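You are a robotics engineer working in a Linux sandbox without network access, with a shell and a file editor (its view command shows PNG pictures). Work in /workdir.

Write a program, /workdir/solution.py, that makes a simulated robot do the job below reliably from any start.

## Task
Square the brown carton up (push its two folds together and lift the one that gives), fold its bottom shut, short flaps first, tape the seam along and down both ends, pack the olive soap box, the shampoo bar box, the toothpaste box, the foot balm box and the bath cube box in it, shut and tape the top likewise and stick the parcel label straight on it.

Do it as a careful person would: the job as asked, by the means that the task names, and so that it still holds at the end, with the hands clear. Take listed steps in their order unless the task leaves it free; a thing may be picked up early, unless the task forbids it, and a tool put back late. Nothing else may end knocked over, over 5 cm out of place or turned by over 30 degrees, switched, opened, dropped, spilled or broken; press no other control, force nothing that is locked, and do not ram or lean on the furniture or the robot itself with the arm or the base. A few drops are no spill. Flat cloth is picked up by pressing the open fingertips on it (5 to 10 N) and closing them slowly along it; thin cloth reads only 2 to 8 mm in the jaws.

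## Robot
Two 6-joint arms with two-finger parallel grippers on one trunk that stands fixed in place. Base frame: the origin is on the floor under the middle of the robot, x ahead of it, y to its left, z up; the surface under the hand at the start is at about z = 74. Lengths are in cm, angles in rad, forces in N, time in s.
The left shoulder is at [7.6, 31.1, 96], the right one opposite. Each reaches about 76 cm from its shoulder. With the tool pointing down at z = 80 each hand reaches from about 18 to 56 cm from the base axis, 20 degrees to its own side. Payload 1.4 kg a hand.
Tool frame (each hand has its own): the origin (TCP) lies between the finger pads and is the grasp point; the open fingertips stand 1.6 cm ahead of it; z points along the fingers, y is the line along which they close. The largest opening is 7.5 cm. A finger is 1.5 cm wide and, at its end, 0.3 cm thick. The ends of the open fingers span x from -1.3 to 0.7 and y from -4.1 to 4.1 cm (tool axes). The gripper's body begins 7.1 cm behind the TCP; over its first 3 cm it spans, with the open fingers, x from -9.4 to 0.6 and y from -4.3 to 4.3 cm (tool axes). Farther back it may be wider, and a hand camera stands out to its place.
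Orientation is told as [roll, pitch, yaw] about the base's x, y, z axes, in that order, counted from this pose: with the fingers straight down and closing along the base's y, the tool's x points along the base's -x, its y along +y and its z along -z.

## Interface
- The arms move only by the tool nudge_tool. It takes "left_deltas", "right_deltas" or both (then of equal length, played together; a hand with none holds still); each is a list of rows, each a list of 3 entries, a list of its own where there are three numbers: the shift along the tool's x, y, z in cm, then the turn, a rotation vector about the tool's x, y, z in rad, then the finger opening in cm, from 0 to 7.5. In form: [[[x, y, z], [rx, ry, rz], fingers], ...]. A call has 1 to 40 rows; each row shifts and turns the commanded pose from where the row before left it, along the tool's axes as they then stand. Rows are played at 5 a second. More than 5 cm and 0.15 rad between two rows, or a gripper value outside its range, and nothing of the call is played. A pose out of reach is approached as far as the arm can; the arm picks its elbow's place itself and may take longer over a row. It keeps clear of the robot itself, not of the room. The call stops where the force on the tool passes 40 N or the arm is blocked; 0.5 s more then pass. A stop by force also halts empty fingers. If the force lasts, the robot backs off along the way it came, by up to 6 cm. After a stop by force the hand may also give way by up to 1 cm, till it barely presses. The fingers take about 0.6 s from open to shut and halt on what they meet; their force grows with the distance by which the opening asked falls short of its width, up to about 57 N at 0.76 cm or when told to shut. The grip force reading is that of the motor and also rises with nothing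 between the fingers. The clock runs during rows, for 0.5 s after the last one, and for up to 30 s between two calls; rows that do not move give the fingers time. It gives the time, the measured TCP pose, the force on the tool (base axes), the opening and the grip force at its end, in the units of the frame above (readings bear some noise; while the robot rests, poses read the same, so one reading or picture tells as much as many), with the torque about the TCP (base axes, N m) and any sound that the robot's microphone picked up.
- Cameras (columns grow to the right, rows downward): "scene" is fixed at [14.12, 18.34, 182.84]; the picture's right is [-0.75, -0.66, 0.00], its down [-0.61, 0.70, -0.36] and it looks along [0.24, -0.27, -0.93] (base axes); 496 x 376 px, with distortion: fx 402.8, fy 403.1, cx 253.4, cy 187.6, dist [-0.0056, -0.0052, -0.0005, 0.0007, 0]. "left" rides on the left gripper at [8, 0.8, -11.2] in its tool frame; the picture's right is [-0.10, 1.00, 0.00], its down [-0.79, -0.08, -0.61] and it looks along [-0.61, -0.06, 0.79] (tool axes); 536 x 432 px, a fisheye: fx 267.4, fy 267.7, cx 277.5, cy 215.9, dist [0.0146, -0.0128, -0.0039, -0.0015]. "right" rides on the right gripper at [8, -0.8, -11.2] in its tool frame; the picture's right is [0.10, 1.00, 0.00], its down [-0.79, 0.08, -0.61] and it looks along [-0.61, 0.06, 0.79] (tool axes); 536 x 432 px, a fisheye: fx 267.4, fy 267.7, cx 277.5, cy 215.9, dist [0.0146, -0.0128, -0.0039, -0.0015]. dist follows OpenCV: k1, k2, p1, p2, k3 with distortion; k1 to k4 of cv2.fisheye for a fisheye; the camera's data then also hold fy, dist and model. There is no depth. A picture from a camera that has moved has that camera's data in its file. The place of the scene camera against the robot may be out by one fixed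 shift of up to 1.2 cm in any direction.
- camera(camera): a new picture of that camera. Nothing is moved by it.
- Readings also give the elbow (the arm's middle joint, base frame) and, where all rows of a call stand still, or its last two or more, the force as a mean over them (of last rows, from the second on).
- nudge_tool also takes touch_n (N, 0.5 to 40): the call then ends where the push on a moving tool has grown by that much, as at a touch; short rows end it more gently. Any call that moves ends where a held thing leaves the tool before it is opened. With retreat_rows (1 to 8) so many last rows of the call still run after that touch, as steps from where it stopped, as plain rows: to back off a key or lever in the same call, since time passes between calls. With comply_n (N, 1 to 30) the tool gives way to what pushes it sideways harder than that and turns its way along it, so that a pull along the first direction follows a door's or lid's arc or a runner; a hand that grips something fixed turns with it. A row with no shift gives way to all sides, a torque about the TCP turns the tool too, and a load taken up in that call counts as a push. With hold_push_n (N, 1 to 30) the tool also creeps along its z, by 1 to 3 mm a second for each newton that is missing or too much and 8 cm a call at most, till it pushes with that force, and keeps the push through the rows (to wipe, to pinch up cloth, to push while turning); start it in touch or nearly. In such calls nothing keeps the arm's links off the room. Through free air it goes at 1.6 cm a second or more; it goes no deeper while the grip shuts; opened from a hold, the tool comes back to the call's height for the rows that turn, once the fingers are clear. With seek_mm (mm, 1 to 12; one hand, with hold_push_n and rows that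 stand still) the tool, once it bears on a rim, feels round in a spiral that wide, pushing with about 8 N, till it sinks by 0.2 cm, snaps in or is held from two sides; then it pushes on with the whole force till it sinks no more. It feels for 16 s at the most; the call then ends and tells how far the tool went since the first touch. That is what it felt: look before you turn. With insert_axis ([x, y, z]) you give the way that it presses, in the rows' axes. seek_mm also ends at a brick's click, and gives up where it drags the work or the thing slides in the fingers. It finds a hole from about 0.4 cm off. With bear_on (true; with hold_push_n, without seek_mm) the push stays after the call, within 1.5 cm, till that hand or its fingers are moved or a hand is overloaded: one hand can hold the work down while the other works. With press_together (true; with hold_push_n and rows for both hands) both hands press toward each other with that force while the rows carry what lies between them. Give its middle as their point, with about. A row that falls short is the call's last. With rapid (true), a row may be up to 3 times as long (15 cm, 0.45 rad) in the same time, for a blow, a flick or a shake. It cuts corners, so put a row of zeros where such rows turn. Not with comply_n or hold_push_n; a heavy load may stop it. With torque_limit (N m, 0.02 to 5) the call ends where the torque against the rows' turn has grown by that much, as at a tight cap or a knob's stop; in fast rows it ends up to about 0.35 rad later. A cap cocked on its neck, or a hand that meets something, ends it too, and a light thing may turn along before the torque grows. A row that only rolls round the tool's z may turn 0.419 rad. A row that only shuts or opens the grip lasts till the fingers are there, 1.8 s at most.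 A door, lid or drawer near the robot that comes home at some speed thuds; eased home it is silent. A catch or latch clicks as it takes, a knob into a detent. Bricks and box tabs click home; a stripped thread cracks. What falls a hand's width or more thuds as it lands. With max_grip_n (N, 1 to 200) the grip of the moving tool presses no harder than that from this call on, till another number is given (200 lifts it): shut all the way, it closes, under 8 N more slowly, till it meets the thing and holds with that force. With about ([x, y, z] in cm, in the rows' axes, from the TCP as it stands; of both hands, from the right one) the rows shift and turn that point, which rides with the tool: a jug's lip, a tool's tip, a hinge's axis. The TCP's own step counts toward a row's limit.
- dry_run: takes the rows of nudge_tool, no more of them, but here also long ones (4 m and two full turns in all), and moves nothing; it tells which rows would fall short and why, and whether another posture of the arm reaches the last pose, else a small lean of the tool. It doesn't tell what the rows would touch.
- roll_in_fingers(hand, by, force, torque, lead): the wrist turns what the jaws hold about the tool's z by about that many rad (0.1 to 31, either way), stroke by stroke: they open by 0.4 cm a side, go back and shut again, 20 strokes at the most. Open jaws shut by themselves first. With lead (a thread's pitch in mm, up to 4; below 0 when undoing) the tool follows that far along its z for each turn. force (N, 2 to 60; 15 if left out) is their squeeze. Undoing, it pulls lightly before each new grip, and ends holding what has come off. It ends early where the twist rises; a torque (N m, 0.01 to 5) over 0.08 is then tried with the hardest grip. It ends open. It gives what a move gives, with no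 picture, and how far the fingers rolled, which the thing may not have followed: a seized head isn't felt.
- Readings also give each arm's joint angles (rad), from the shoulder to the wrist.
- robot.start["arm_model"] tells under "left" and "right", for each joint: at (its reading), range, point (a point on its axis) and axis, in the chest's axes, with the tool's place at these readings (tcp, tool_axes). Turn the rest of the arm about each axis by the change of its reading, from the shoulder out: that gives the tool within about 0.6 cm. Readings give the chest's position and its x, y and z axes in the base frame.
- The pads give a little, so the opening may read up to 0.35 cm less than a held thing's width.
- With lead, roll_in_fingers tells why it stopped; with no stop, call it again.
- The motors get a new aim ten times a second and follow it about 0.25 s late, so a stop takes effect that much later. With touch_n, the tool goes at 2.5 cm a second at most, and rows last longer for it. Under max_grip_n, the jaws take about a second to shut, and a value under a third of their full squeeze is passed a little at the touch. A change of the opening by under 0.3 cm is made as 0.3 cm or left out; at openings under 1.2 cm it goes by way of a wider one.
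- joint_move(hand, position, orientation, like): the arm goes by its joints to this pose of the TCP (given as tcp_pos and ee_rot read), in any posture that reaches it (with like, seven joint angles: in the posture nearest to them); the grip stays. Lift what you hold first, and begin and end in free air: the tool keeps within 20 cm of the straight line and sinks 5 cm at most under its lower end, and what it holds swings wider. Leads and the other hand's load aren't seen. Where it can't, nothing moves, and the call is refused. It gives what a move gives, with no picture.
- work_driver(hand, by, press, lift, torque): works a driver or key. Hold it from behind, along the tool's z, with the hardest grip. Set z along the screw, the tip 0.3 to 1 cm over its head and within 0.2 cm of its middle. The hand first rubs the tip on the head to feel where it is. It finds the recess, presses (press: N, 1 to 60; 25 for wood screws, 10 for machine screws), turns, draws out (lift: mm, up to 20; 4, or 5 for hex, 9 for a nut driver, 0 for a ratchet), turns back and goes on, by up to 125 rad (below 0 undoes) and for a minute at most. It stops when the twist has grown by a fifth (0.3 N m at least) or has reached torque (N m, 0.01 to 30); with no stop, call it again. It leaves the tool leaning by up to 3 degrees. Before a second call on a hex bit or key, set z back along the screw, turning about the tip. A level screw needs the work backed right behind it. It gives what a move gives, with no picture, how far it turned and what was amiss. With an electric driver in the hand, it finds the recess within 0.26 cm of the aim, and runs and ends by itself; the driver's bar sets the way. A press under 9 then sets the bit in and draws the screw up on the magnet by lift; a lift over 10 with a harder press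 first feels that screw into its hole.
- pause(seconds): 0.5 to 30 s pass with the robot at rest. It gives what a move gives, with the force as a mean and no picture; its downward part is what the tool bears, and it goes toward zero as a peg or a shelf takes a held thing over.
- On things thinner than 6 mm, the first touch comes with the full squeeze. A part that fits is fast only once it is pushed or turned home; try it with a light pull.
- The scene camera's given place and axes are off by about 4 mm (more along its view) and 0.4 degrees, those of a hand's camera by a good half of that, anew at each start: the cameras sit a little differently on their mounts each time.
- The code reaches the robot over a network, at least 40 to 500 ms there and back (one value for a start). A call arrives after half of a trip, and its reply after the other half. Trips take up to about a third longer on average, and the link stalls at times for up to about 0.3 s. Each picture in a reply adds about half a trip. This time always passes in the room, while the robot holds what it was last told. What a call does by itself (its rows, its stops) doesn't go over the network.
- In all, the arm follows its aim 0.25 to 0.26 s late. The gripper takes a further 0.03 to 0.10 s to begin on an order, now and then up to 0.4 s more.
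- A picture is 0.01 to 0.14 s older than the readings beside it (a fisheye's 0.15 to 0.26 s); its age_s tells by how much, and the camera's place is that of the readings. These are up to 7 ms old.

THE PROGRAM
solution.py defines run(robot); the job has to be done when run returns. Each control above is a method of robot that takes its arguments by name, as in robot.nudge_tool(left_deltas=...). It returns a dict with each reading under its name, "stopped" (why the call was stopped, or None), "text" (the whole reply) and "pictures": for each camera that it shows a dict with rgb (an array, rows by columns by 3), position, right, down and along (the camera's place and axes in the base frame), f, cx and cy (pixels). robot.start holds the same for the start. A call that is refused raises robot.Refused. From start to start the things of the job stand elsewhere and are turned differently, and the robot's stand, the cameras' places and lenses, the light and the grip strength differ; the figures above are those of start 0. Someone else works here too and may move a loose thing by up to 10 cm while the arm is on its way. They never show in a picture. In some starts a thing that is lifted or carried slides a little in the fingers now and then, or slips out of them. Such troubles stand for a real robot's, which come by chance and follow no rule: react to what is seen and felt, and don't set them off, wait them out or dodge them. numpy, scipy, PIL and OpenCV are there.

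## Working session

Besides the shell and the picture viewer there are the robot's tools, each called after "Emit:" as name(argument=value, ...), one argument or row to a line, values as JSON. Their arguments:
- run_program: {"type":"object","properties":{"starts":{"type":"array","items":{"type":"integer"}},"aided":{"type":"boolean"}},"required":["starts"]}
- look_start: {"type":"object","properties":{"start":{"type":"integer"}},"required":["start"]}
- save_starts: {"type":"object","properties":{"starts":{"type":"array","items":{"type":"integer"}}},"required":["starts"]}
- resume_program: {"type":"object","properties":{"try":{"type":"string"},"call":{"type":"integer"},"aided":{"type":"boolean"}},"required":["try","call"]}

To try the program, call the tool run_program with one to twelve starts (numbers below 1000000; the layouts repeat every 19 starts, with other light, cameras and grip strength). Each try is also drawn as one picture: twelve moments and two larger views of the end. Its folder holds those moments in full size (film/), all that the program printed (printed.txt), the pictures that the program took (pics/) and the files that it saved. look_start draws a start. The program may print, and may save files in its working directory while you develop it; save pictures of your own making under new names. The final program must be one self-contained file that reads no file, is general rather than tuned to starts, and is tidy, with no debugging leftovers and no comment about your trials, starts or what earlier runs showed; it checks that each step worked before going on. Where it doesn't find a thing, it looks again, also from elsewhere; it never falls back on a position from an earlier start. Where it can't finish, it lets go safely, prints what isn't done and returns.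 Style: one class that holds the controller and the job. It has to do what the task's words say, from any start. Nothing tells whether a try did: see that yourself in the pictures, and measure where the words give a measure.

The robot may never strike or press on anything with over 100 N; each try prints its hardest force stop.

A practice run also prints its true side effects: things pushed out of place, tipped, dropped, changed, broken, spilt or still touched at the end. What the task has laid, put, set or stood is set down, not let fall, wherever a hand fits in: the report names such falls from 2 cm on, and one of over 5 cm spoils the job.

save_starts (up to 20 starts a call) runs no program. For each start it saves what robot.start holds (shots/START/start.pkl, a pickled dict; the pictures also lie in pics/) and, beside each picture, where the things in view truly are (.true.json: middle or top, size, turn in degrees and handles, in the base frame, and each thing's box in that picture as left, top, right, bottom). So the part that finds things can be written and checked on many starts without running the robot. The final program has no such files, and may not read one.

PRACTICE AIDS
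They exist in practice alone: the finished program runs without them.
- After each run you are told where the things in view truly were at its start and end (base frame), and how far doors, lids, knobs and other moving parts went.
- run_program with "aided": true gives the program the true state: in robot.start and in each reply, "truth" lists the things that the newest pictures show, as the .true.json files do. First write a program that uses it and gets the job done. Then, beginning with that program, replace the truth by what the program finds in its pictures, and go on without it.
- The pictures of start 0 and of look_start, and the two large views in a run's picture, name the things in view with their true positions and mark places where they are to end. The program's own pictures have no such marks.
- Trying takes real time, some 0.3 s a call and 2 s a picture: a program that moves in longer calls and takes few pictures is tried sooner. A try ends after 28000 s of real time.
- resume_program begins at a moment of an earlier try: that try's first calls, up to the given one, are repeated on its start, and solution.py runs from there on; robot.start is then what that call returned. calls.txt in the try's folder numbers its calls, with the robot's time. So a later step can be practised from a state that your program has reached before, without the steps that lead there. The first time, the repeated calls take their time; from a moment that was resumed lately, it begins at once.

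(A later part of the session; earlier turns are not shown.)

```bash
cd /workdir; cat src/b_sight.py
```

```text
# ---- pictures ----
# A picture: its tint (log of red and of blue over green) and its light (log), both against the table's grey;
# the camera's place, axes (columns: right, down, along) and lens; the balls that cover the robot's arms.
View = namedtuple("View", "tint light position R lens balls")
TINTS = {"card": (0.21, -0.32), "tape": (0.42, -0.60), "handle": (-0.30, 0.32), "olive soap box": (-0.38, -0.41),
         "shampoo bar box": (-0.44, -0.04), "foot balm box": (0.52, -0.70), "bath cube box": (0.26, 0.47)}
SHEET = Block(np.array([8.6, 0.0, 86.1]), turned([0, 1, 0], 35.6), np.array([0.1, 21.0, 14.85]))  # the leaflet


def developed(picture, balls):
    logs = np.log(cv2.GaussianBlur(np.asarray(picture["rgb"], np.float32), (0, 0), 0.6) + 6)
    tint, light = logs[..., [0, 2]] - logs[..., [1]], logs.mean(-1)
    pale = (light > 3.9) & (np.abs(tint - [0.05, -0.07]).max(-1) < 0.16)
    counts, reds, blues = np.histogram2d(*tint[pale].T, bins=60, range=[[-0.3, 0.3]] * 2)
    red, blue = np.unravel_index(ndimage.gaussian_filter(counts, 1.5).argmax(), counts.shape)
    tint -= np.array([reds[red], blues[blue]], np.float32) + 0.005
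    grey = pale & (np.abs(tint).max(-1) < 0.04)
    u, _, v = np.linalg.svd(np.column_stack([picture[axis] for axis in ("right", "down", "along")]))
    lens = (np.array([picture["f"], picture.get("fy", picture["f"])]), np.array([picture["cx"], picture["cy"]]),
            np.array(picture.get("dist", np.zeros(5)), float), picture.get("model") == "fisheye")
    return View(tint, light - (np.median(light[grey]) if grey.any() else 4.8), np.array(picture["position"], float),
                u @ v, lens, balls)


def through_lens(lens, local):
    """The pixels of points that are given in the camera's axes."""
    focal, centre, k, fisheye = lens
    if fisheye:
        r = np.hypot(local[..., 0], local[..., 1]) + 1e-9
        angle = np.minimum(np.arctan2(r, local[..., 2]), 1.35)
        return local[..., :2] * (angle * np.polyval([*k[3::-1], 1], angle ** 2) / r)[..., None] * focal + centre
    x, y = (np.clip(local[..., axis] / np.maximum(local[..., 2], 1e-3), -1.5, 1.5) for axis in (0, 1))
    rr = x * x + y * y
    stretch = 1 + rr * (k[0] + rr * (k[1] + rr * k[4])) + 2 * k[2] * y + 2 * k[3] * x
    return np.stack([x * stretch + k[3] * rr, y * stretch + k[2] * rr], -1) * focal + centre


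def project(view, points):
    return through_lens(view.lens, (points - view.position) @ view.R)


def sight_lines(view, pixels):
    focal, centre, _, fisheye = view.lens
    flat = (pixels - centre) / focal
    for _ in range(4):
        r = np.linalg.norm(flat, axis=-1, keepdims=True) + 1e-9
        local = np.concatenate([flat * np.sin(r) / r, np.cos(r)] if fisheye else [flat, 1 + 0 * r], -1)
        flat = flat + (pixels - through_lens(view.lens, local)) / focal
    return unit(local) @ view.R.T


def at_height(view, pixels, z):
    lines = sight_lines(view, np.asarray(pixels, float))
    return view.position + lines * (z - view.position[2]) / np.minimum(lines[..., 2:], -0.05)


def sampled(image, pixels, outside=0.0):
    return ndimage.map_coordinates(image, np.moveaxis(pixels[..., ::-1], -1, 0), order=1, cval=outside)


def likeness(view, colour):
    """How much each pixel has of a colour, from 0 to 1."""
    if colour == "white":
        return np.clip((view.light - 0.05) / 0.3, 0, 1) * (np.abs(view.tint).max(-1) < 0.22)
    if colour == "pale":
        steps, size = np.uint8(np.clip(60 * view.light + 180, 0, 255)), 161 if view.lens[3] else 45
        around = np.maximum(cv2.medianBlur(steps, size), cv2.morphologyEx(steps, cv2.MORPH_OPEN, np.ones((size // 2,) * 2)))
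        shade = np.clip(((np.float32(steps) - around) / 60 - 0.05) / 0.25, 0, 1) * (np.abs(view.tint).max(-1) < 0.16)
        return cv2.morphologyEx(shade, cv2.MORPH_CLOSE, np.ones((size // 30 * 2 + 1,) * 2))
    if colour == "print":
        paper = np.float32(likeness(view, "white"))
        sheet = cv2.morphologyEx(paper, cv2.MORPH_CLOSE, cv2.getStructuringElement(cv2.MORPH_ELLIPSE, (21, 21)))
        return sheet * np.clip(cv2.GaussianBlur(sheet - paper, (0, 0), 12) / 0.08 - 0.6, 0, 1)
    if colour == "dark":
        return np.clip((-0.3 - view.light) / 0.5, 0, 1)
    tint = np.array(TINTS[colour], np.float32)
    share = view.tint @ tint / (tint @ tint)
    astray = np.abs(view.tint @ [-tint[1], tint[0]]) / (tint @ tint) / np.maximum(share, 0.5)
    return np.clip(1.25 * share - 0.15, 0, 1) * np.clip(2.2 - 4 * astray, 0, 1)


def first_hits(blocks, eye, lines):
    """For each sight line: how far it goes, the block that it meets (-1: none), and the normal of that face."""
    centres, axes, halves = (np.array(part) for part in zip(*blocks))
    origins = np.einsum("mi,mij->mj", eye - centres, axes)
    ways = np.einsum("ni,mij->nmj", lines, axes) + 1e-12
    spans = np.abs(halves / ways)
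    entries = -origins / ways - spans
    far = entries.max(-1)
    far[(far > (entries + 2 * spans).min(-1)) | (far < 0)] = 1e4
    rows, met = np.arange(len(lines)), far.argmin(1)
    return far[rows, met], np.where(far[rows, met] < 1e4, met, -1), axes[met, :, entries[rows, met].argmax(-1)]


def in_sight(view, points, screens=()):
    """Which points lie in the picture and are hidden neither by the arms nor by these blocks."""
    pixels, off = project(view, points), points - view.position
    far, size = np.linalg.norm(off, axis=1), np.array(view.light.shape[::-1])
    seen = (pixels > 3).all(1) & (pixels < size - 4).all(1) & (off @ view.R[:, 2] > 0.45 * far)
    centres, radii = view.balls[:, :3] - view.position, view.balls[:, 3]
    ahead = unit(off) @ centres.T
    seen &= ~((ahead > 0) & (ahead < far[:, None]) & (dot(centres, centres) - ahead ** 2 < radii ** 2)).any(1)
    return seen & (first_hits(screens, view.position, unit(off))[0] > far - 0.3) if len(screens) else seen


def visible_edges(view, blocks, colours, screens):
    """Points on the edges that show: their blocks, their places in them, the way across each edge in the picture,
    and whether that way leads out of the block's colour."""
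    owners, places, ways = [], [], []
    for owner, block in enumerate(blocks):
        step = 5 * np.linalg.norm(block.centre - view.position) / view.lens[0][0]
        for axis in np.flatnonzero(block.half > 0.3 * step):
            count = int(min(2 * block.half[axis] / step + 2, 24))
            grid = np.meshgrid(*(np.linspace(-1, 1, 2 * count + 1)[1::2] if k == axis else (-1, 1) for k in range(3)))
            places.append(np.stack(grid, -1).reshape(-1, 3))
            owners += [owner] * 4 * count
            ways += [block.R[:, axis]] * 4 * count
    owners, places = np.array(owners), np.vstack(places)
    points = placed(blocks, owners, places)
    pixels, far = project(view, points), np.linalg.norm(points - view.position, axis=1)
    along = project(view, points + 0.1 * np.array(ways)) - pixels
    across = unit(along[:, ::-1] * [1, -1] + 1e-9)
    (far_a, a, face_a), (far_b, b, face_b) = (
        first_hits(blocks, view.position, sight_lines(view, pixels + side * 0.3 * across)) for side in (1, -1))
    kinds = np.array([*colours, ""])
    rim = (kinds[a] == kinds[owners]) != (kinds[b] == kinds[owners])
    fold = (a >= 0) & (b >= 0) & ((np.abs(dot(face_a, face_b)) < 0.9) | (np.abs(far_a - far_b) > 1.5))
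    keep = (rim | fold) & (np.minimum(far_a, far_b) > far - 0.6) & in_sight(view, points, screens)
    return owners[keep], places[keep], (across * np.where(kinds[a] == kinds[owners], -1, 1)[:, None])[keep], rim[keep]


def placed(blocks, owners, places):
    centres, axes, halves = (np.array(part)[owners] for part in zip(*blocks))
    return centres + np.einsum("nij,nj->ni", axes, places * halves)


Fit = namedtuple("Fit", "values covariance support count")


def fit_edges(model, colours, mean, spread, screens=(), folds=0.5, rounds=5):
    """The values at which a model's edges lie on those of a picture. `model` gives the view and blocks of these
    colours for any values, which are known beforehand by their mean and spread."""
    values = mean = np.asarray(mean, float)
    prior, shades = np.diag(np.square(spread)), {colour: likeness(model(mean)[0], colour) for colour in set(colours)}
    steps, known = 0.02 * np.sqrt(np.diag(prior)), np.linalg.inv(prior)
    for level in np.geomspace(1.0, 0.06, rounds):
        view, blocks = model(values)
        owners, places, across, rim = visible_edges(view, blocks, colours, screens)
        if len(owners) < 8:
            return Fit(mean, prior, 0.0, 0)
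        points = placed(blocks, owners, places)
        pixels, far = project(view, points), np.median(np.linalg.norm(points - view.position, axis=1))
        shifts = [model(values + step) for step in np.diag(steps)]
        levers = np.column_stack([dot(project(v, placed(b, owners, places)) - pixels, across) for v, b in shifts]) / steps
        widths = np.clip(level * np.sqrt(dot(levers @ prior, levers)), 1.0, 25.0)
        offsets = np.arange(-int(2.5 * widths.max()) - 3, int(2.5 * widths.max()) + 3.1, 0.5)
        line = pixels[:, None] + offsets[:, None] * across[:, None]
        strength = np.abs(ndimage.gaussian_filter1d(sampled(view.light, line), 1.5, order=1))
        strength = folds * strength / (strength + 0.04) * (strength / ndimage.maximum_filter1d(strength + 1e-6, 7)) ** 2
        for colour, shade in shades.items():
            mine = rim & (np.array(colours)[owners] == colour)
            fall = np.maximum(-ndimage.gaussian_filter1d(sampled(shade, line[mine]), 2.0, order=1), 0)
            strength[mine] = np.minimum(fall / 0.11, 1.3) ** 2 + 0.4 * strength[mine]
        change = np.zeros(len(mean))
        for narrowing in np.geomspace(1.0, 0.4, 8):
            width = np.maximum(widths * narrowing, 0.9)[:, None]
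            mass = strength ** 2 * np.exp(-0.5 * ((offsets - (levers @ change)[:, None]) / width) ** 2)
            total = mass.sum(1) + 1e-9
            weights = total / (total + 0.8) / (1.5 * (width[:, 0] ** 2 + 0.2))
            covariance = np.linalg.inv(levers.T * weights @ levers + known)
            change = covariance @ (levers.T @ (weights * (mass @ offsets) / total) + known @ (mean - values))
        values = values + change
        near = np.abs(offsets - (levers @ change)[:, None]) < max(1.1, 0.17 * view.lens[0][0] / far)
        support, count = np.minimum((strength * near).max(1), 0.7)[rim].sum() / 0.7 / max(rim.sum(), 1), int(rim.sum())
    return Fit(values, covariance, support, count)


def level_block(x, y, z, size, yaw=0.0):
    return Block(np.array([x, y, z], float), turned(UP, yaw), np.array(size, float) / 2)


def moved(blocks, x, y, yaw, z=0.0):
    R = turned(UP, yaw)
    return [Block(R @ block.centre + [x, y, z], R @ block.R, block.half) for block in blocks]


def looks_of(name):
    """A thing's parts by colour, from the lowest up, as it lies at the origin."""
    if name == "toothpaste box":
        return [("pale", [level_block(0, 0, TABLE + BOXES[name][2], (*BOXES[name][:2], 0.02))])]
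    if name in BOXES:
        return [(name, bulk_of(name))]
    if name == "gun":
        roll, hub = ([level_block(3.7, 1.05, z, (wide, 0.27 * wide, high), yaw) for yaw in range(0, 180, 30)]
                     for wide, z, high in ((10.4, 76.9, 4.9), (6.9, 79.4, 0.1)))
        handle = [level_block(-8.9, -1.66, 76.9, size) for size in ((12.8, 2.2, 2.5), (12.8, 1.4, 3.3))]
        return [("handle", handle), ("tape", roll), ("handle", hub)]
    if name == "feeder":
        return [("dark", [level_block(2.6, 0, 77.7, (11.8, 12, 7.4))]), ("white", [level_block(0, 0, 81.5, LABEL)])]
    if name == "leaflet":
        return [("print", [SHEET])]
    return [("card", [level_block(0, 0, 74.5, (39, 26, 1.0))])]


def bulk_of(name):
    """The room that a thing takes up, as it lies at the origin."""
    if name in BOXES:
        return [level_block(0, 0, TABLE + BOXES[name][2] / 2, BOXES[name])]
    if name == "leaflet":
        return [Block(np.array([8.6, 0.0, 86.1]), turned([0, 1, 0], 35.6), np.array([1.8, 22.5, 17.0]))]
    nose = [level_block(11.5, -3.6, 76.9, (7.6, 4.0, 5.8), -20)] if name == "gun" else []
    return [block for _, blocks in looks_of(name) for block in blocks][:8] + nose


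def onto(view, points, z):
    """Where the sight lines to these points meet a level plane."""
    return view.position + (points - view.position) * (z - view.position[2]) / (points[..., 2:] - view.position[2])


def from_above(view, image, z, middle, reach, screens):
    """A picture laid onto a level plane, three pixels a centimetre, and where the table is in sight through it."""
    across = np.arange(-reach, reach, 1 / 3)
    points = np.stack(np.broadcast_arrays(middle[0] + across, middle[1] + across[:, None], z), -1)
    seen = in_sight(view, onto(view, points[1::3, 1::3].reshape(-1, 3), TABLE), screens).reshape(len(points[1::3]), -1)
    seen = cv2.resize(seen.astype(np.float32), points.shape[:2], interpolation=cv2.INTER_NEAREST)
    return cv2.remap(image.astype(np.float32), project(view, points).astype(np.float32), None, cv2.INTER_LINEAR), seen


def search(view, parts, middle, reach, yaws, screens, askew=180):
    """Where within reach of a place a thing's parts best match a picture: how well, and the thing's x, y and yaw.
    It faces the robot to within `askew` degrees."""
    z = parts[-1][1][0].centre[2]

    def shadows(blocks, yaw):
        return [onto(view, corners([block]), z)[:, :2] - middle for block in moved(blocks, *middle, yaw)]

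    radius = int(max(np.abs(shadows(blocks, yaw)).max() for _, blocks in parts for yaw in yaws)) + 3
    across = np.arange(-reach - radius, reach + radius, 1 / 3)
    bearings = np.degrees(np.arctan2(middle[1] + across[:, None], middle[0] + across))
    nearness = np.hypot(across[:, None], across) / reach
    layers = [from_above(view, likeness(view, colour), z, middle, reach + radius, screens) for colour, _ in parts]
    found = []
    for yaw in yaws:
        score, masks = 0, np.zeros((len(parts), 6 * radius + 1, 6 * radius + 1), np.uint8)
        for mask, (_, blocks) in zip(masks, parts):
            for shadow in shadows(blocks, yaw):
                cv2.fillConvexPoly(mask, cv2.convexHull(np.int32(24 * (shadow + radius))), 1, shift=3)
        for k, (shade, seen) in enumerate(layers):
            ring = cv2.dilate(masks[k], cv2.getStructuringElement(cv2.MORPH_ELLIPSE, (11, 11)))
            alike = masks[[j > k or colour == parts[k][0] for j, (colour, _) in enumerate(parts)]]
            for sign, kernel in ((1, masks[k] & ~masks[k + 1:].any(0)), (-1, ring & ~alike.any(0))):
                total, weight = (cv2.filter2D(layer, -1, np.float32(kernel / max(kernel.sum(), 1)), borderType=cv2.BORDER_CONSTANT)
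                                 for layer in (shade * seen, seen))
                score = score + sign * (total + 0.02 * (1 - sign)) / (weight + 0.04) * np.clip(2.5 * weight, 0, 1)
        score *= (np.abs(wrapped(bearings - yaw)) <= askew) * (nearness <= 1) * (1 - 0.1 * nearness ** 2)
        row, column = np.unravel_index(score.argmax(), score.shape)
        found.append((float(score.max()) / len(parts), middle[0] + across[column], middle[1] + across[row], yaw))
    return max(found)


def table_outline(view, known):
    """The corners of what shows of the table, or is known to lie on it."""
    grey = (np.abs(cv2.GaussianBlur(view.tint, (0, 0), 1.5)).max(-1) < 0.035) & (np.abs(view.light + 0.13) < 0.35)
    shade, seen = from_above(view, grey, TABLE, (45, -10), 70, ())
    regions = ndimage.label(ndimage.binary_opening(shade * seen > 0.5, iterations=5))[0]
    largest = regions == 1 + np.bincount(regions.ravel())[1:].argmax()
    return cv2.convexHull(np.float32([*np.argwhere(largest)[:, ::-1] / 3 + [45 - 70, -10 - 70], *known]))


def shadow_of(view, blocks):
    """The pixels of the scene camera that these blocks cover."""
    mask = np.zeros(view.light.shape, np.uint8)
    for outline_ in project(view, corners(blocks)).reshape(-1, 8, 2):
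        cv2.fillConvexPoly(mask, cv2.convexHull(np.int32(8 * outline_)), 1, shift=3)
    return mask


def card_evidence(view, others):
    """For each pixel of the scene camera: 1 where it shows the carton, -1 where it does not, 0 where there is no telling."""
    hidden = cv2.dilate(shadow_of(view, others), np.ones((5, 5), np.uint8))
    for pixel, ball in zip(project(view, view.balls[:, :3]), view.balls):
        size = view.lens[0][0] * ball[3] / max((ball[:3] - view.position) @ view.R[:, 2], 10)
        cv2.circle(hidden, tuple(np.int32(pixel).tolist()), int(size), 1, -1)
    coloured = np.clip(np.linalg.norm(view.tint, axis=-1) / 0.1 - 2.2, 0, 1)
    return np.float32(2 * np.maximum(likeness(view, "card"), 0.75 * coloured) - 1) * (1 - hidden)


def match_carton(view, evidence, tube, reach):
    """Shifts a carton by up to `reach` to where it covers most of the evidence. Gives that sum, and the carton."""
    mask = shadow_of(view, panels(tube))
    x, y, wide, high = cv2.boundingRect(mask)
    if not wide:
        return -np.inf, tube
    slack = int(reach * view.lens[0][0] / np.linalg.norm(tube.centre - view.position))
    window = np.pad(evidence, slack)[y:y + high + 2 * slack, x:x + wide + 2 * slack]
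    _, best, _, shift = cv2.minMaxLoc(cv2.matchTemplate(window, np.float32(mask[y:y + high, x:x + wide]), cv2.TM_CCORR))
    return best, tube._replace(centre=at_height(view, project(view, tube.centre) + shift - slack, tube.centre[2]))
```

```bash
cd /workdir; cat src/c_motion.py
```

```text
class CartonPacker:
    """The controller of the two arms, and the job."""

    def __init__(self, robot):
        self.robot = robot
        self.last = robot.start
        self.random = np.random.default_rng(1)
        self.held = {hand: None for hand in SIDE}
        self.arms = dict(AS_READ)
        self.aim, self.sent = {}, {}
        for hand in SIDE:
            self.take_up(hand, float(self.last[hand + "_finger_gap"]))
        self.blocks = {"robot": [Block(np.array([0.0, 0.0, 80.0]), np.eye(3), np.array([16.0, 40.0, 10.0])),
                                 Block(np.array([-7.0, 0.0, 140.0]), np.eye(3), np.array([5.0, 5.0, 50.0]))]}
        self.start_job()

    # ---------------------------------------------------------------- moving the arms

    def read_joints(self, hand):
        R = Rotation.from_euler("xyz", self.last[hand + "_ee_rot"]).as_matrix() @ TOOL_DOWN
        return inverse_kinematics(AS_READ[hand], np.array(self.last[hand + "_tcp_pos"], float), R)[0]

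    def pose(self, hand):
        """The tool's pose, as far as it is known."""
        return chain(self.arms[hand], self.read_joints(hand))[2:]

    def point(self, hand, at=TIP):
        p, R = self.pose(hand)
        return p + R @ at

    def opening(self, hand):
        return float(self.last[hand + "_finger_gap"])

    def take_up(self, hand, gap):
        """Go on from where the hand stands."""
        self.aim[hand] = Aim(*self.pose(hand), gap, np.zeros(3), TIP)
        self.sent[hand] = self.command(hand, self.aim[hand])

    def command(self, hand, aim):
        """The pose to ask for, so that the soft joints give the aim under its push and the held weight."""
        arm, load, torque = self.arms[hand], self.held[hand], np.zeros(6)
        q = inverse_kinematics(arm, aim.p, aim.R)[0]
        if aim.push is not None and np.any(aim.push):
            torque += joint_torques(arm, q, aim.p + aim.R @ (TIP if aim.at is None else aim.at), aim.push)
        if load:
            torque += joint_torques(arm, q, aim.p + aim.R @ load.centre, load.weight * UP)
        if torque.any():
            torque *= min(1.0, MOST_LEAD / max(np.linalg.norm(chain(arm, q + torque / STIFFNESS)[2] - aim.p), 1.0))
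        return chain(AS_READ[hand], q + torque / STIFFNESS)[2:]

    def felt(self, hand, at=TIP):
        """The force that the tool puts on things at its point `at`, from how far the joints have given."""
        arm, load, q, (p, R) = self.arms[hand], self.held[hand], self.read_joints(hand), self.pose(hand)
        torque = (inverse_kinematics(AS_READ[hand], *self.sent[hand])[0] - q) * STIFFNESS
        if load:
            torque -= joint_torques(arm, q, p + R @ load.centre, load.weight * UP)
        trust = 1 / np.array([50.0, 50.0, 50.0, 8.0, 8.0, 8.0])
        levers = joint_torques(arm, q, p + R @ at, np.eye(3))
        return np.linalg.lstsq(levers * trust[:, None], torque * trust, rcond=None)[0]

    def completed(self, hand, path):
        """The path from the present aim on, with what each aim leaves open filled in."""
        full = [self.aim[hand]]
        for aim in [path] if isinstance(path, Aim) else path:
            before = full[-1]
            full.append(Aim(before.p if aim.p is None else np.asarray(aim.p, float),
                            before.R if aim.R is None else aim.R,
                            before.gap if aim.gap is None else aim.gap,
                            np.zeros(3) if aim.push is None else np.asarray(aim.push, float),
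                            before.at if aim.at is None else aim.at))
        return full

    @staticmethod
    def between(a, b, t):
        R = blended(a.R, b.R, t)
        point = (1 - t) * (a.p + a.R @ b.at) + t * (b.p + b.R @ b.at)
        return Aim(point - R @ b.at, R, b.gap, (1 - t) * a.push + t * b.push, b.at)

    def move(self, left=None, right=None, step=3.0, turn=0.11, rest=0, **options):
        """Takes one hand or both through their aims, leg by leg together."""
        paths = {hand: self.completed(hand, path) for hand, path in (("left", left), ("right", right))
                 if path is not None}
        legs = max(len(path) for path in paths.values()) - 1
        counts = np.ones(legs, int)
        for hand, path in paths.items():
            path += [path[-1]] * (legs + 1 - len(path))
            poses = [self.sent[hand]] + [self.command(hand, aim) for aim in path[1:]]
            for k, (a, b) in enumerate(zip(poses, poses[1:])):
                size = max(np.linalg.norm(b[0] - a[0]) / step, np.linalg.norm(rotvec(a[1].T @ b[1])) / turn)
                counts[k] = max(counts[k], int(np.ceil(size - 1e-6)))
        rows = {}
        for hand, path in paths.items():
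            aims = [self.between(a, b, (k + 1) / n) for a, b, n in zip(path, path[1:], counts) for k in range(n)]
            rows[hand] = [(aim, self.command(hand, aim)) for aim in aims + [aims[-1]] * rest]
            if min(self.reach(hand, *zip(*(pose for _, pose in rows[hand]))), self.solved(hand, aims)[1].min()) < -0.005:
                raise Trouble(f"the {hand} arm does not reach far enough")
        for first in range(0, int(counts.sum()) + rest, 40):
            if self.play({hand: r[first:first + 40] for hand, r in rows.items()}, options):
                return False
        return True

    def play(self, rows, options):
        """One call of the robot. Tells whether it ended early."""
        deltas = {}
        for hand, steps in rows.items():
            p, R = self.sent[hand]
            deltas[hand + "_deltas"] = []
            for aim, (next_p, next_R) in steps:
                shift, twist = R.T @ (next_p - p), rotvec(R.T @ next_R)
                shift *= min(1.0, 4.95 / max(np.linalg.norm(shift), 1e-9))
                twist *= min(1.0, 0.149 / max(np.linalg.norm(twist), 1e-9))
                deltas[hand + "_deltas"].append([shift.tolist(), twist.tolist(), min(float(aim.gap), 7.5)])
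                p, R = p + R @ shift, R @ Rotation.from_rotvec(twist).as_matrix()
            self.aim[hand], self.sent[hand] = steps[-1][0], (p, R)
        self.last = self.robot.nudge_tool(**deltas, **options)
        short = "out of reach" in self.last["text"]
        if short or self.last["stopped"]:
            for hand in rows:
                self.take_up(hand, self.aim[hand].gap)
        if short:
            raise Trouble("a move fell short: " + re.search(r".*out of reach.*", self.last["text"]).group())
        for hand in rows:
            if self.carrying[hand] and f"({hand} hand): the held thing left" in (self.last["stopped"] or ""):
                name, self.held[hand], self.carrying[hand] = self.carrying[hand][0], None, None
                self.take_up(hand, self.aim[hand].gap)
                raise Trouble(f"the {name} has slipped out of the fingers")
        return bool(self.last["stopped"])

    def wait(self, seconds):
        self.last = self.robot.pause(seconds=seconds)

    def fingers(self, hand, gap, rest=3, **options):
        self.move(**{hand: self.aim[hand]._replace(gap=gap)}, rest=rest, **options)

    def shifted(self, hand, by, gap=None):
        """The present aim, shifted and without its push."""
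        return Aim(self.aim[hand].p + by, self.aim[hand].R, gap)

    # ---------------------------------------------------------------- keeping clear of things

    def tool_balls(self, hand, gap=None):
        load = self.held[hand]
        if load:
            return np.vstack([hand_balls(self.opening(hand)), load.balls])
        return hand_balls(self.aim[hand].gap if gap is None else gap)

    def solved(self, hand, aims):
        """The joint angles for these aims, and how far they are from any limit."""
        return inverse_kinematics(self.arms[hand], np.array([aim.p for aim in aims]), np.array([aim.R for aim in aims]))

    @staticmethod
    def reach(hand, places, axes):
        """How far from any limit these commands keep."""
        return inverse_kinematics(AS_READ[hand], np.array(places), np.array(axes))[1].min()

    def joints(self, hand):
        return self.solved(hand, [self.aim[hand]])[0][0]

    def arms_apart(self, hand, q, other_q, gap=None, other_gap=None):
        mine, my_radii = arm_balls(self.arms[hand], q, self.tool_balls(hand, gap))
        its, its_radii = arm_balls(self.arms[OTHER[hand]], other_q, self.tool_balls(OTHER[hand], other_gap))
        squares = (dot(mine, mine)[..., :, None] + dot(its, its)[..., None, :]
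                   - 2 * mine @ np.swapaxes(its, -1, -2))
        return (np.sqrt(np.maximum(squares, 0)) - my_radii[:, None] - its_radii).min((-1, -2)) - 1.5

    def clearance(self, hand, q, gap=None, ignore=()):
        """The least distance of the arm at these joint angles from the table, the things and the robot."""
        centres, radii = arm_balls(self.arms[hand], q, self.tool_balls(hand, gap))
        distance = np.full(centres.shape[:-1], 99.0) if "table" in ignore else centres[..., 2] - TABLE
        for name, blocks in self.blocks.items():
            if name not in ignore:
                for block in blocks:
                    distance = np.minimum(distance, block_distance(block, centres))
        least = (distance - radii).min(-1)
        own = np.linalg.norm(centres[..., 13:, None, :] - centres[..., None, :8, :], axis=-1)
        least = np.minimum(least, (own - radii[13:, None] - radii[:8]).min((-1, -2)) + 1.0)
        if "arm" not in ignore:
            least = np.minimum(least, self.arms_apart(hand, q, self.joints(OTHER[hand]), gap))
        return least

    def rate(self, hand, aims, ignore=(), gap=None):
        """How well the arm reaches all these aims (rad), and how clear it keeps there (cm)."""
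        q, margins = self.solved(hand, aims)
        reach = margins.min()
        if len(q) > 1 and np.abs(np.diff(q[:, 3:], axis=0)).max() > 2.0:
            reach = -1.0
        if reach < 0.02:
            return reach, -99.0
        if any(aim.push is not None for aim in aims):
            reach = min(reach, self.reach(hand, *zip(*(self.command(hand, aim) for aim in aims))))
        return reach, self.clearance(hand, q, aims[0].gap if gap is None else gap, ignore).min()

    def ranked(self, hand, plan, options, ignore=(), need=0.3, enough=2.5, count=1):
        """The options whose aims, as `plan` gives them, cost least, are well reached and keep clear."""
        found = []
        for cost, option in options:
            if len(found) == count and -cost <= found[-1][0]:
                break
            aims = plan(hand, *option)
            reach, clear = self.rate(hand, aims, ignore)
            if reach > 0.03 and clear >= need:
                found.append((-cost - 4 * max(0.25 - reach, 0) - 0.5 * max(enough - clear, 0), option, aims))
                found = sorted(found, key=lambda f: -f[0])[:count]
        return found

    def choose(self, hands, plan, options, what, **rules):
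        """The best hand and option."""
        found = [(score, hand, option) for hand in hands
                 for score, option, _ in self.ranked(hand, plan, options, **rules)]
        if not found:
            raise NoWay(f"there is no way to {what}")
        print("   choose", what, re.sub(r"np.float64.([-0-9]+(.[0-9]{1,2})?)[0-9]*.", r"\1", str(found)))  #dbg
        return max(found, key=lambda f: f[0])[1:]

    def choose_pair(self, plan, options, what, ignore=(), count=12, **rules):
        """An option for each hand, such that the arms keep apart while they go through them together."""
        options = options if isinstance(options, dict) else dict.fromkeys(SIDE, options)
        found = {hand: [(score, option, self.solved(hand, aims)[0], aims[0].gap) for score, option, aims in
                        self.ranked(hand, plan, options[hand], (*ignore, "arm"), count=count, **rules)] for hand in SIDE}
        best, best_score = None, -np.inf
        for left, right in itertools.product(found["left"], found["right"]):
            if left[0] + right[0] > best_score:
                apart = self.arms_apart("left", left[2], right[2], left[3], right[3]).min()
                score = left[0] + right[0] - 0.5 * max(2.0 - apart, 0)
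                if apart > 0 and score > best_score:
                    best, best_score = {"left": left[1], "right": right[1]}, score
        if not best:
            raise NoWay(f"there is no way to {what}")
        print("   pair", what, round(best_score, 2), best, [F(self.rate(h, plan(h, *best[h]), (*ignore, "arm")), 2) for h in SIDE])  #dbg
        return best

    def route(self, hand, goal, gap, ignore):
        """Joint angles of a free way from where the arm is to the goal."""
        start = self.joints(hand)
        at_ends = self.clearance(hand, np.array([start, goal]), gap, ignore)

        def line(a, b):
            return np.linspace(a, b, int(np.abs(b - a).max() / 0.04) + 2)

        def free(a, b):
            q = line(a, b)
            off = np.abs(q[:, None] - np.array([start, goal])).max(-1)
            need = np.minimum(3.0, (at_ends - 0.3 + 4 * off).min(-1))
            return bool(np.all(self.clearance(hand, q, gap, ignore) >= need))

        if free(start, goal):
            return line(start, goal)
        usual = np.array([[-1.6, -0.9, 0.3, -9, 0.3, -9], [1.3, 1.2, 2.4, 9, 2.8, 9], start, goal])
        low = np.maximum(LIMITS[:, 0] + 0.05, usual.min(0))
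        high = np.minimum(LIMITS[:, 1] - 0.05, usual.max(0) + 0.15)
        trees = [[(start, None)], [(goal, None)]]
        for k in range(1500):
            tree, facing = trees[k % 2], trees[1 - k % 2]
            target = self.random.uniform(low, high)
            if k % 4 < 2:
                near = tree[self.random.integers(len(tree))][0]
                target = np.clip(near + self.random.normal([0, -0.25, -0.1, 0.1, 0, 0], 0.25), low, high)
            parent = min(tree, key=lambda node: np.linalg.norm(node[0] - target))
            q = parent[0] + (target - parent[0]) * min(1.0, 0.7 / np.linalg.norm(target - parent[0]))
            if not free(parent[0], q):
                continue
            tree.append((q, parent))
            across = min(facing, key=lambda node: np.linalg.norm(node[0] - q))
            if free(q, across[0]):
                halves = []
                for node in (tree[-1], across)[::1 if k % 2 == 0 else -1]:
                    halves.append([])
                    while node:
                        halves[-1].append(node[0])
                        node = node[1]
                way = np.vstack([line(a, b)[:-1] for a, b in itertools.pairwise(halves[0][::-1] + halves[1])] + [goal])
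                for _ in range(30):
                    a, b = sorted(self.random.integers(len(way), size=2))
                    if b > a + 2 and free(way[a], way[b]):
                        way = np.vstack([way[:a], line(way[a], way[b]), way[b + 1:]])
                return way
        raise Trouble(f"the {hand} arm finds no free way")

    def paced(self, hand, way, count=None):
        """So many joint angles along a way that the tool goes evenly, a row each."""
        p, R = chain(self.arms[hand], way)[2:]
        turns = np.linalg.norm(rotvec(np.swapaxes(R[:-1], 1, 2) @ R[1:]), axis=1)
        sizes = np.maximum.reduce([np.linalg.norm(np.diff(p, axis=0), axis=1) / 3.8, turns / 0.125,
                                   np.abs(np.diff(way, axis=0)).max(1) / 0.2])
        gone = np.concatenate([[0], np.cumsum(sizes + 1e-6)])
        marks = np.linspace(0, gone[-1], (count or int(gone[-1]) + 1) + 1)[1:]
        return np.column_stack([np.interp(marks, gone, angles) for angles in way.T])

    def travel(self, left=None, right=None, ignore=(), rest=0):
        """Takes one hand or both through free air to their aims."""
        aims = {hand: self.completed(hand, aim)[-1] for hand, aim in (("left", left), ("right", right))
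                if aim is not None}
        goals = {}
        for hand, aim in aims.items():
            goals[hand], margin = inverse_kinematics(self.arms[hand], aim.p, aim.R)
            if margin < 0:
                raise Trouble(f"the {hand} arm does not reach far enough")
        gaps = {hand: max(aim.gap, self.aim[hand].gap) for hand, aim in aims.items()}
        both = len(aims) == 2
        ways = {hand: self.route(hand, goals[hand], gaps[hand], tuple(ignore) + ("arm",) * both) for hand in aims}
        count = max(len(self.paced(hand, way)) for hand, way in ways.items())
        ways = {hand: self.paced(hand, way, count) for hand, way in ways.items()}
        if both:
            apart = self.arms_apart("left", ways["left"], ways["right"])
            if apart.min() < min(3.0, apart[0] - 0.3, apart[-1] - 0.3):
                order = sorted(aims, key=lambda h: -self.arms_apart(h, goals[h], self.joints(OTHER[h])))
                for hand in order:
                    self.travel(**{hand: aims[hand]}, ignore=ignore, rest=rest)
                return
        paths = {hand: [Aim(p, R, aims[hand].gap, None, np.zeros(3)) for p, R in zip(*chain(self.arms[hand], way)[2:])]
                 for hand, way in ways.items()}
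        if not self.move(**paths, step=4.9, turn=0.148, rest=rest):
            raise Trouble("an arm met something on its way")

    def park(self, *hands):
        away = [hand for hand in hands or SIDE if np.abs(self.joints(hand) - PARKED).max() > 0.1]
        if away:
            self.travel(**{hand: Aim(*chain(self.arms[hand], PARKED)[2:]) for hand in away})
```

```bash
cd /workdir; cat src/d_see.py
```

```text
    # ---------------------------------------------------------------- seeing

    def look(self, camera):
        """A new picture, with the camera where it is known to be."""
        picture = self.robot.camera(camera=camera)["pictures"][camera]
        balls = []
        for hand in SIDE:
            tool = self.tool_balls(hand, self.opening(hand))
            centres, radii = arm_balls(self.arms[hand], self.read_joints(hand),
                                       tool[tool[:, 0] < 1] if hand == camera else tool)
            balls.append(np.column_stack([centres, radii + (0.25 if hand == camera else 1.5)]))
        view = developed(picture, np.vstack(balls))
        if camera == "scene":
            return view
        (read_p, read_R), (p, R) = chain(AS_READ[camera], self.read_joints(camera))[2:], self.pose(camera)
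        return view._replace(position=p + R @ ((view.position - read_p) @ read_R + self.arms[camera].eye),
                             R=R @ read_R.T @ view.R)

    def screens(self, *but):
        """What may hide a thing or be taken for it."""
        names = ("feeder", "leaflet", "gun", "toothpaste box", "walls", "short flaps", "long flaps")
        return [PLATE] + [block for name in names if name not in but for block in self.blocks.get(name, ())]

    def set_pose(self, name, pose):
        self.poses[name] = np.array(pose, float)
        if name == "flat":
            u = heading(pose[2])
            self.note(on_table(Tube(np.array([*pose[:2], 0.0]), np.column_stack([u, UP, np.cross(u, UP)]), 2.0, False,
                                    (0, 0, 0, 0))))
        else:
            self.blocks[name] = moved(bulk_of(name), *pose)

    def refine(self, name, view, pose, wide=1.0):
        """Fits a thing's edges to a picture, from this pose on. Tells whether they lie on edges there."""
        parts = [("white", [SHEET])] if name == "leaflet" else looks_of(name)
        colours, blocks = zip(*((colour, block) for colour, blocks in parts for block in blocks))
        screens = self.screens(name, *(CARTON if name == "flat" else ()))
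        values, rise = [*pose, 0.0], 0.6 if view.lens[3] else 0.01
        for spread in ((0.5 * wide, 0.5 * wide, 5, rise), (0.25 * wide, 0.25 * wide, 3, rise / 2)):
            fit = fit_edges(lambda v: (view, moved(blocks, *v)), colours, values, spread, screens, rounds=3)
            values, pose, support = fit.values, fit.values[:3], fit.support
        self.dbg_found(name, view, F(values[3]), support, pose)  #dbg
        shown = min(in_sight(view, outline(moved(blocks, *pose)), [PLATE]).mean() for _, blocks in parts)
        if support < (0.4 if name == "leaflet" else 0.65) or shown < 0.25:
            return False
        if name in self.poses and name not in ("gun", "feeder"):
            period = 90 if name in BOXES and BOXES[name][0] < 6 else 180
            pose[2] = self.poses[name][2] + wrapped(pose[2] - self.poses[name][2], period)
        self.set_pose(name, pose)
        return True

    def find(self, name, view, near=None, reach=16):
        """Looks for a thing on the table in a picture, all over or near a place. Tells whether it is there."""
        parts, screens = looks_of(name), self.screens(name, *(CARTON if name == "flat" else ()))
        yaws = {"gun": range(-120, 91, 10), "feeder": range(-90, 91, 10), "leaflet": range(-70, 71, 5),
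                "flat": range(-175, 0, 5)}.get(name, range(0, 180, 10))
        askew = {"leaflet": 22, "feeder": 75}.get(name, 180)
        middle, reach = ((45, -10), 64) if near is None else (near, reach)
        score, *pose = search(view, parts, np.array(middle, float), reach, yaws, screens, askew)
        if np.hypot(*np.subtract(pose[:2], middle)) > 2:
            score, *pose = search(view, parts, np.array(pose[:2]), 5, yaws, screens, askew)
        self.score = score  #dbg
        if name == "leaflet":
            return score > 0.15 and self.refine(name, view, pose, 4.0)
        least = 0.55 if name == "gun" else 0.42 if name in BOXES and not view.lens[3] else 0.28
        return score > least and self.refine(name, view, pose)

    def confirm(self, name, camera):
        """Takes a last look at a thing before the hand goes for it."""
        before, view = self.poses[name], self.look(camera)
        if not (self.refine(name, view, before, 1.6) or self.find(name, view, before[:2], 12)):
            raise Trouble(f"the {name} is not where it was")
        if np.linalg.norm((self.poses[name] - before) * [1, 1, 0.1]) > 4:
            raise Moved(f"the {name} has been moved")

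    def locate(self, name, view=None):
        """Finds a thing with the scene camera, or else with the hands' cameras."""
        if view is None:
            self.park()
            view = self.look("scene")
        if name in self.poses and self.find(name, view, self.poses[name][:2], 12) or self.find(name, view):
            return
        spots = [(38, -55), (55, -48), (20, -55), (60, -30), (42, -10), (24, 5), (62, 0), (28, 28), (55, 25), (42, 45)]
        likely = self.poses.get(name, (42, 25) if name in BOXES else (44, -48))[:2]
        for spot in sorted([likely, *spots], key=lambda spot: np.hypot(*np.subtract(spot, likely))):
            hand = "left" if spot[1] > 0 else "right"
            if self.look_at(hand, np.array([*spot, TABLE]), 34) and self.find(name, self.look(hand), spot, 22):
                return
        raise Trouble(f"the {name} is not to be seen")

    def look_at(self, hand, target, far, like=(180, 10, 0), face=UP):
        """Brings a hand's camera to look at a point on a face of something, in a posture like the given one.
        Tells whether there is a way to."""
        sight = heading(25 if face[2] else 39) @ [[0, 0, 1], [-1, 0, 0], [0, 0, 0]]

        def axes(*posture):
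            return tilted(*posture, unit((target - SHOULDERS[hand]) * [1, 1, 0]))

        def plan(_, *posture):
            return [fingertip(target - far * axes(*posture) @ sight, axes(*posture), 7.5, None, CAMERA)]

        options = choices(graded(range(0, 360, 30), like[0], 100), graded(range(-30, 61, 15), like[1], 60),
                          graded(range(-50, 51, 25), like[2], 80))
        options = [(cost, posture) for cost, posture in options if -axes(*posture) @ sight @ face > 0.3 + 0.2 * face[2]]
        found = self.ranked(hand, plan, options, need=2.0, enough=4.0)
        if found:
            self.travel(**{hand: found[0][2][0]}, rest=2)
        return bool(found)

    def survey(self):
        """Finds all things, and how the arms and the scene camera are out."""
        self.park()
        view = self.look("scene")
        names = ("leaflet", "feeder", "gun", "flat", *BOXES)
        missing = [name for name in names if not self.find(name, view)]
        if "flat" in missing:
            self.locate("flat", view)
        for hand in SIDE:
            self.calibrate(hand, [name for name in names if name not in missing and name != "leaflet"])
            self.park(hand)
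        view = self.look("scene")
        for name in names[1:]:
            self.locate(name, view)
        self.table = table_outline(view, [pose[:2] for pose in self.poses.values()])
        grid = np.array([(x, y, TABLE + 1.5) for x in range(22, 63, 3) for y in range(-5, 56, 3)])
        self.spots = grid[in_sight(view, grid, [PLATE])]

    def calibrate(self, hand, names):
        """Looks at the things in several postures, and works out how the arm differs from its readings."""
        parts = [(colour, block) for name in names if name != "flat" for colour, blocks in looks_of(name)
                 for block in moved(blocks, *self.poses[name])] + [("card", block) for block in panels(self.carton)]
        colours, blocks = zip(*parts)
        side, sightings, errors = SIDE[hand], [], np.zeros(12)

        def arm_with(values):
            """The arm for errors that are counted in their usual sizes. Its tool is near to where it is read."""
            offsets = np.radians([0, 0.4, 0.6, 0, 0, 0] + values[:6] * [0.8, 0.6, 0.6, 3.5, 1.7, 1.7])
            astray = chain(AS_READ[hand], WORKING + offsets)[2] - chain(AS_READ[hand], WORKING)[2]
            return Arm(side, SHOULDERS[hand] - astray + values[6:9] * [0.9, 1.0, 0.3], offsets, 0.25 * values[9:])

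        def misses(values):
            arm, (q, seen_p, seen_R, weights) = arm_with(values), map(np.array, zip(*sightings))
            p, R = chain(arm, q)[2:]
            off = np.hstack([p + R @ arm.eye - seen_p, np.degrees(rotvec(R @ np.swapaxes(seen_R, 1, 2)))])
            off = np.einsum("nij,nj->ni", weights, off)
            return np.append(values, off / (1 + dot(off, off)[:, None] / 16) ** 0.4)

        middle = np.array([*self.carton.centre[:2], TABLE]) + [0, 6 * side, 0]
        for *like, x, y, far in SIGHTINGS:
            if not self.look_at(hand, middle + [x, side * y, 0], far, like):
                continue
            view, (p, R) = self.look(hand), self.pose(hand)
            p = p + R @ self.arms[hand].eye

            def model(values):
                twist, tcp = cv2.Rodrigues(np.radians(values[3:]))[0], p + values[:3]
                balls = np.column_stack([tcp + (view.balls[:, :3] - p) @ twist.T, view.balls[:, 3]])
                return view._replace(position=tcp + twist @ (view.position - p), R=twist @ view.R, balls=balls), blocks

            fit = fit_edges(model, colours, np.zeros(6), [1.0] * 3 + [3.5] * 3, [PLATE], folds=0.3, rounds=7)
            print("   calibrate", hand, F(fit.values), F(fit.support, 2), fit.count)  #dbg
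            if fit.support > 0.6 and fit.count > 80:
                spread = fit.covariance + np.diag([0.12] * 3 + [0.25] * 3) ** 2
                sightings.append((self.read_joints(hand), p + fit.values[:3],
                                  cv2.Rodrigues(np.radians(fit.values[3:]))[0] @ R, np.linalg.inv(np.linalg.cholesky(spread))))
                errors, q = least_squares(misses, errors).x, self.joints(hand)
                self.arms[hand] = arm_with(errors)
                self.aim[hand] = Aim(*chain(self.arms[hand], q)[2:], self.aim[hand].gap, np.zeros(3), TIP)
        if len(sightings) < 4:
            raise Trouble(f"the {hand} hand's camera does not show the things as they are expected")
        print("   offsets", F(errors), "misses", F(np.linalg.norm(misses(errors)[12:].reshape(-1, 6), axis=1)))  #dbg

    def see_carton(self, *others, flaps=12.0):
        """Finds the carton about where and as it is taken to be, or else as one of these other shapes."""
        view, expected = self.look("scene"), self.carton
        screens = self.screens(*CARTON, "toothpaste box")
        evidence = card_evidence(view, screens + [b for name in BOXES for b in self.blocks.get(name, ())])
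        _, tube, fit = self.fit_carton(view, evidence, screens, [expected], range(-12, 13, 4), 6, flaps)
        first = self.carton_agrees(view, evidence, tube)
        if first < 0.9 or fit.support < 0.7:
            found = [self.fit_carton(view, evidence, screens, [shape], range(-90, 90, 6), 25, flaps)
                     for shape in (expected, *others)]
            _, tube, fit = max(found, key=lambda f: f[0])
        self.dbg_carton(view, expected, tube, fit, first, self.carton_agrees(view, evidence, tube))  #dbg
        if self.carton_agrees(view, evidence, tube) < 0.8:
            raise Trouble("the carton is not in a shape that can be made out")
        self.note(tube)
        self.table = table_outline(view, self.table[:, 0])
        return tube

    @staticmethod
    def carton_agrees(view, evidence, tube):
        """The share of the carton's picture, as seen or as modelled, in which the two agree."""
        mask = shadow_of(view, panels(tube)) > 0
        regions = ndimage.label(ndimage.binary_opening(evidence > 0.1))[0]
        seen = np.isin(regions, regions[mask]) & (regions > 0)
        hull = cv2.fillConvexPoly(np.uint8(mask), cv2.convexHull(np.int32(project(view, corners(panels(tube))))), 1)
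        seen &= mask | (hull == 0)
        mask &= evidence != 0
        return (mask & seen).sum() / max((mask | seen).sum(), 1)

    @staticmethod
    def fit_carton(view, evidence, screens, shapes, turns, reach, flaps):
        """The best fit of the carton's shapes, turned by any of these angles and shifted by up to `reach`."""
        def changed(tube, x=0.0, y=0.0, turn=0.0, shear=0.0, *bends):
            return on_table(tube._replace(centre=tube.centre + [x, y, 0], R=turned(UP, turn) @ tube.R, shear=tube.shear + shear,
                                          flaps=tuple(np.add(tube.flaps, bends or 0))))

        loose = not shapes[0].shut and max(shapes[0].flaps) < 60
        shears = [s for s in range(-24, 25, 8) if 0 < shapes[0].shear + s < 140] if loose else [0]
        _, tube = max((match_carton(view, evidence, changed(shape, 0, 0, turn, shear), reach)
                       for shape in shapes for turn in turns for shear in shears), key=lambda found: found[0])
        for scale in (1.0, 0.5):
            spread = scale * np.array([0.6, 0.6, 3.0, 5.0 if loose else 2.5 - 2.4 * tube.shut, *[flaps] * 4])
            fit = fit_edges(lambda v: (view, panels(changed(tube, *v))), ["card"] * 12, np.zeros(8), spread, screens, rounds=3)
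            tube = changed(tube, *fit.values)
        return float((evidence * shadow_of(view, panels(tube))).sum()), tube, fit
```

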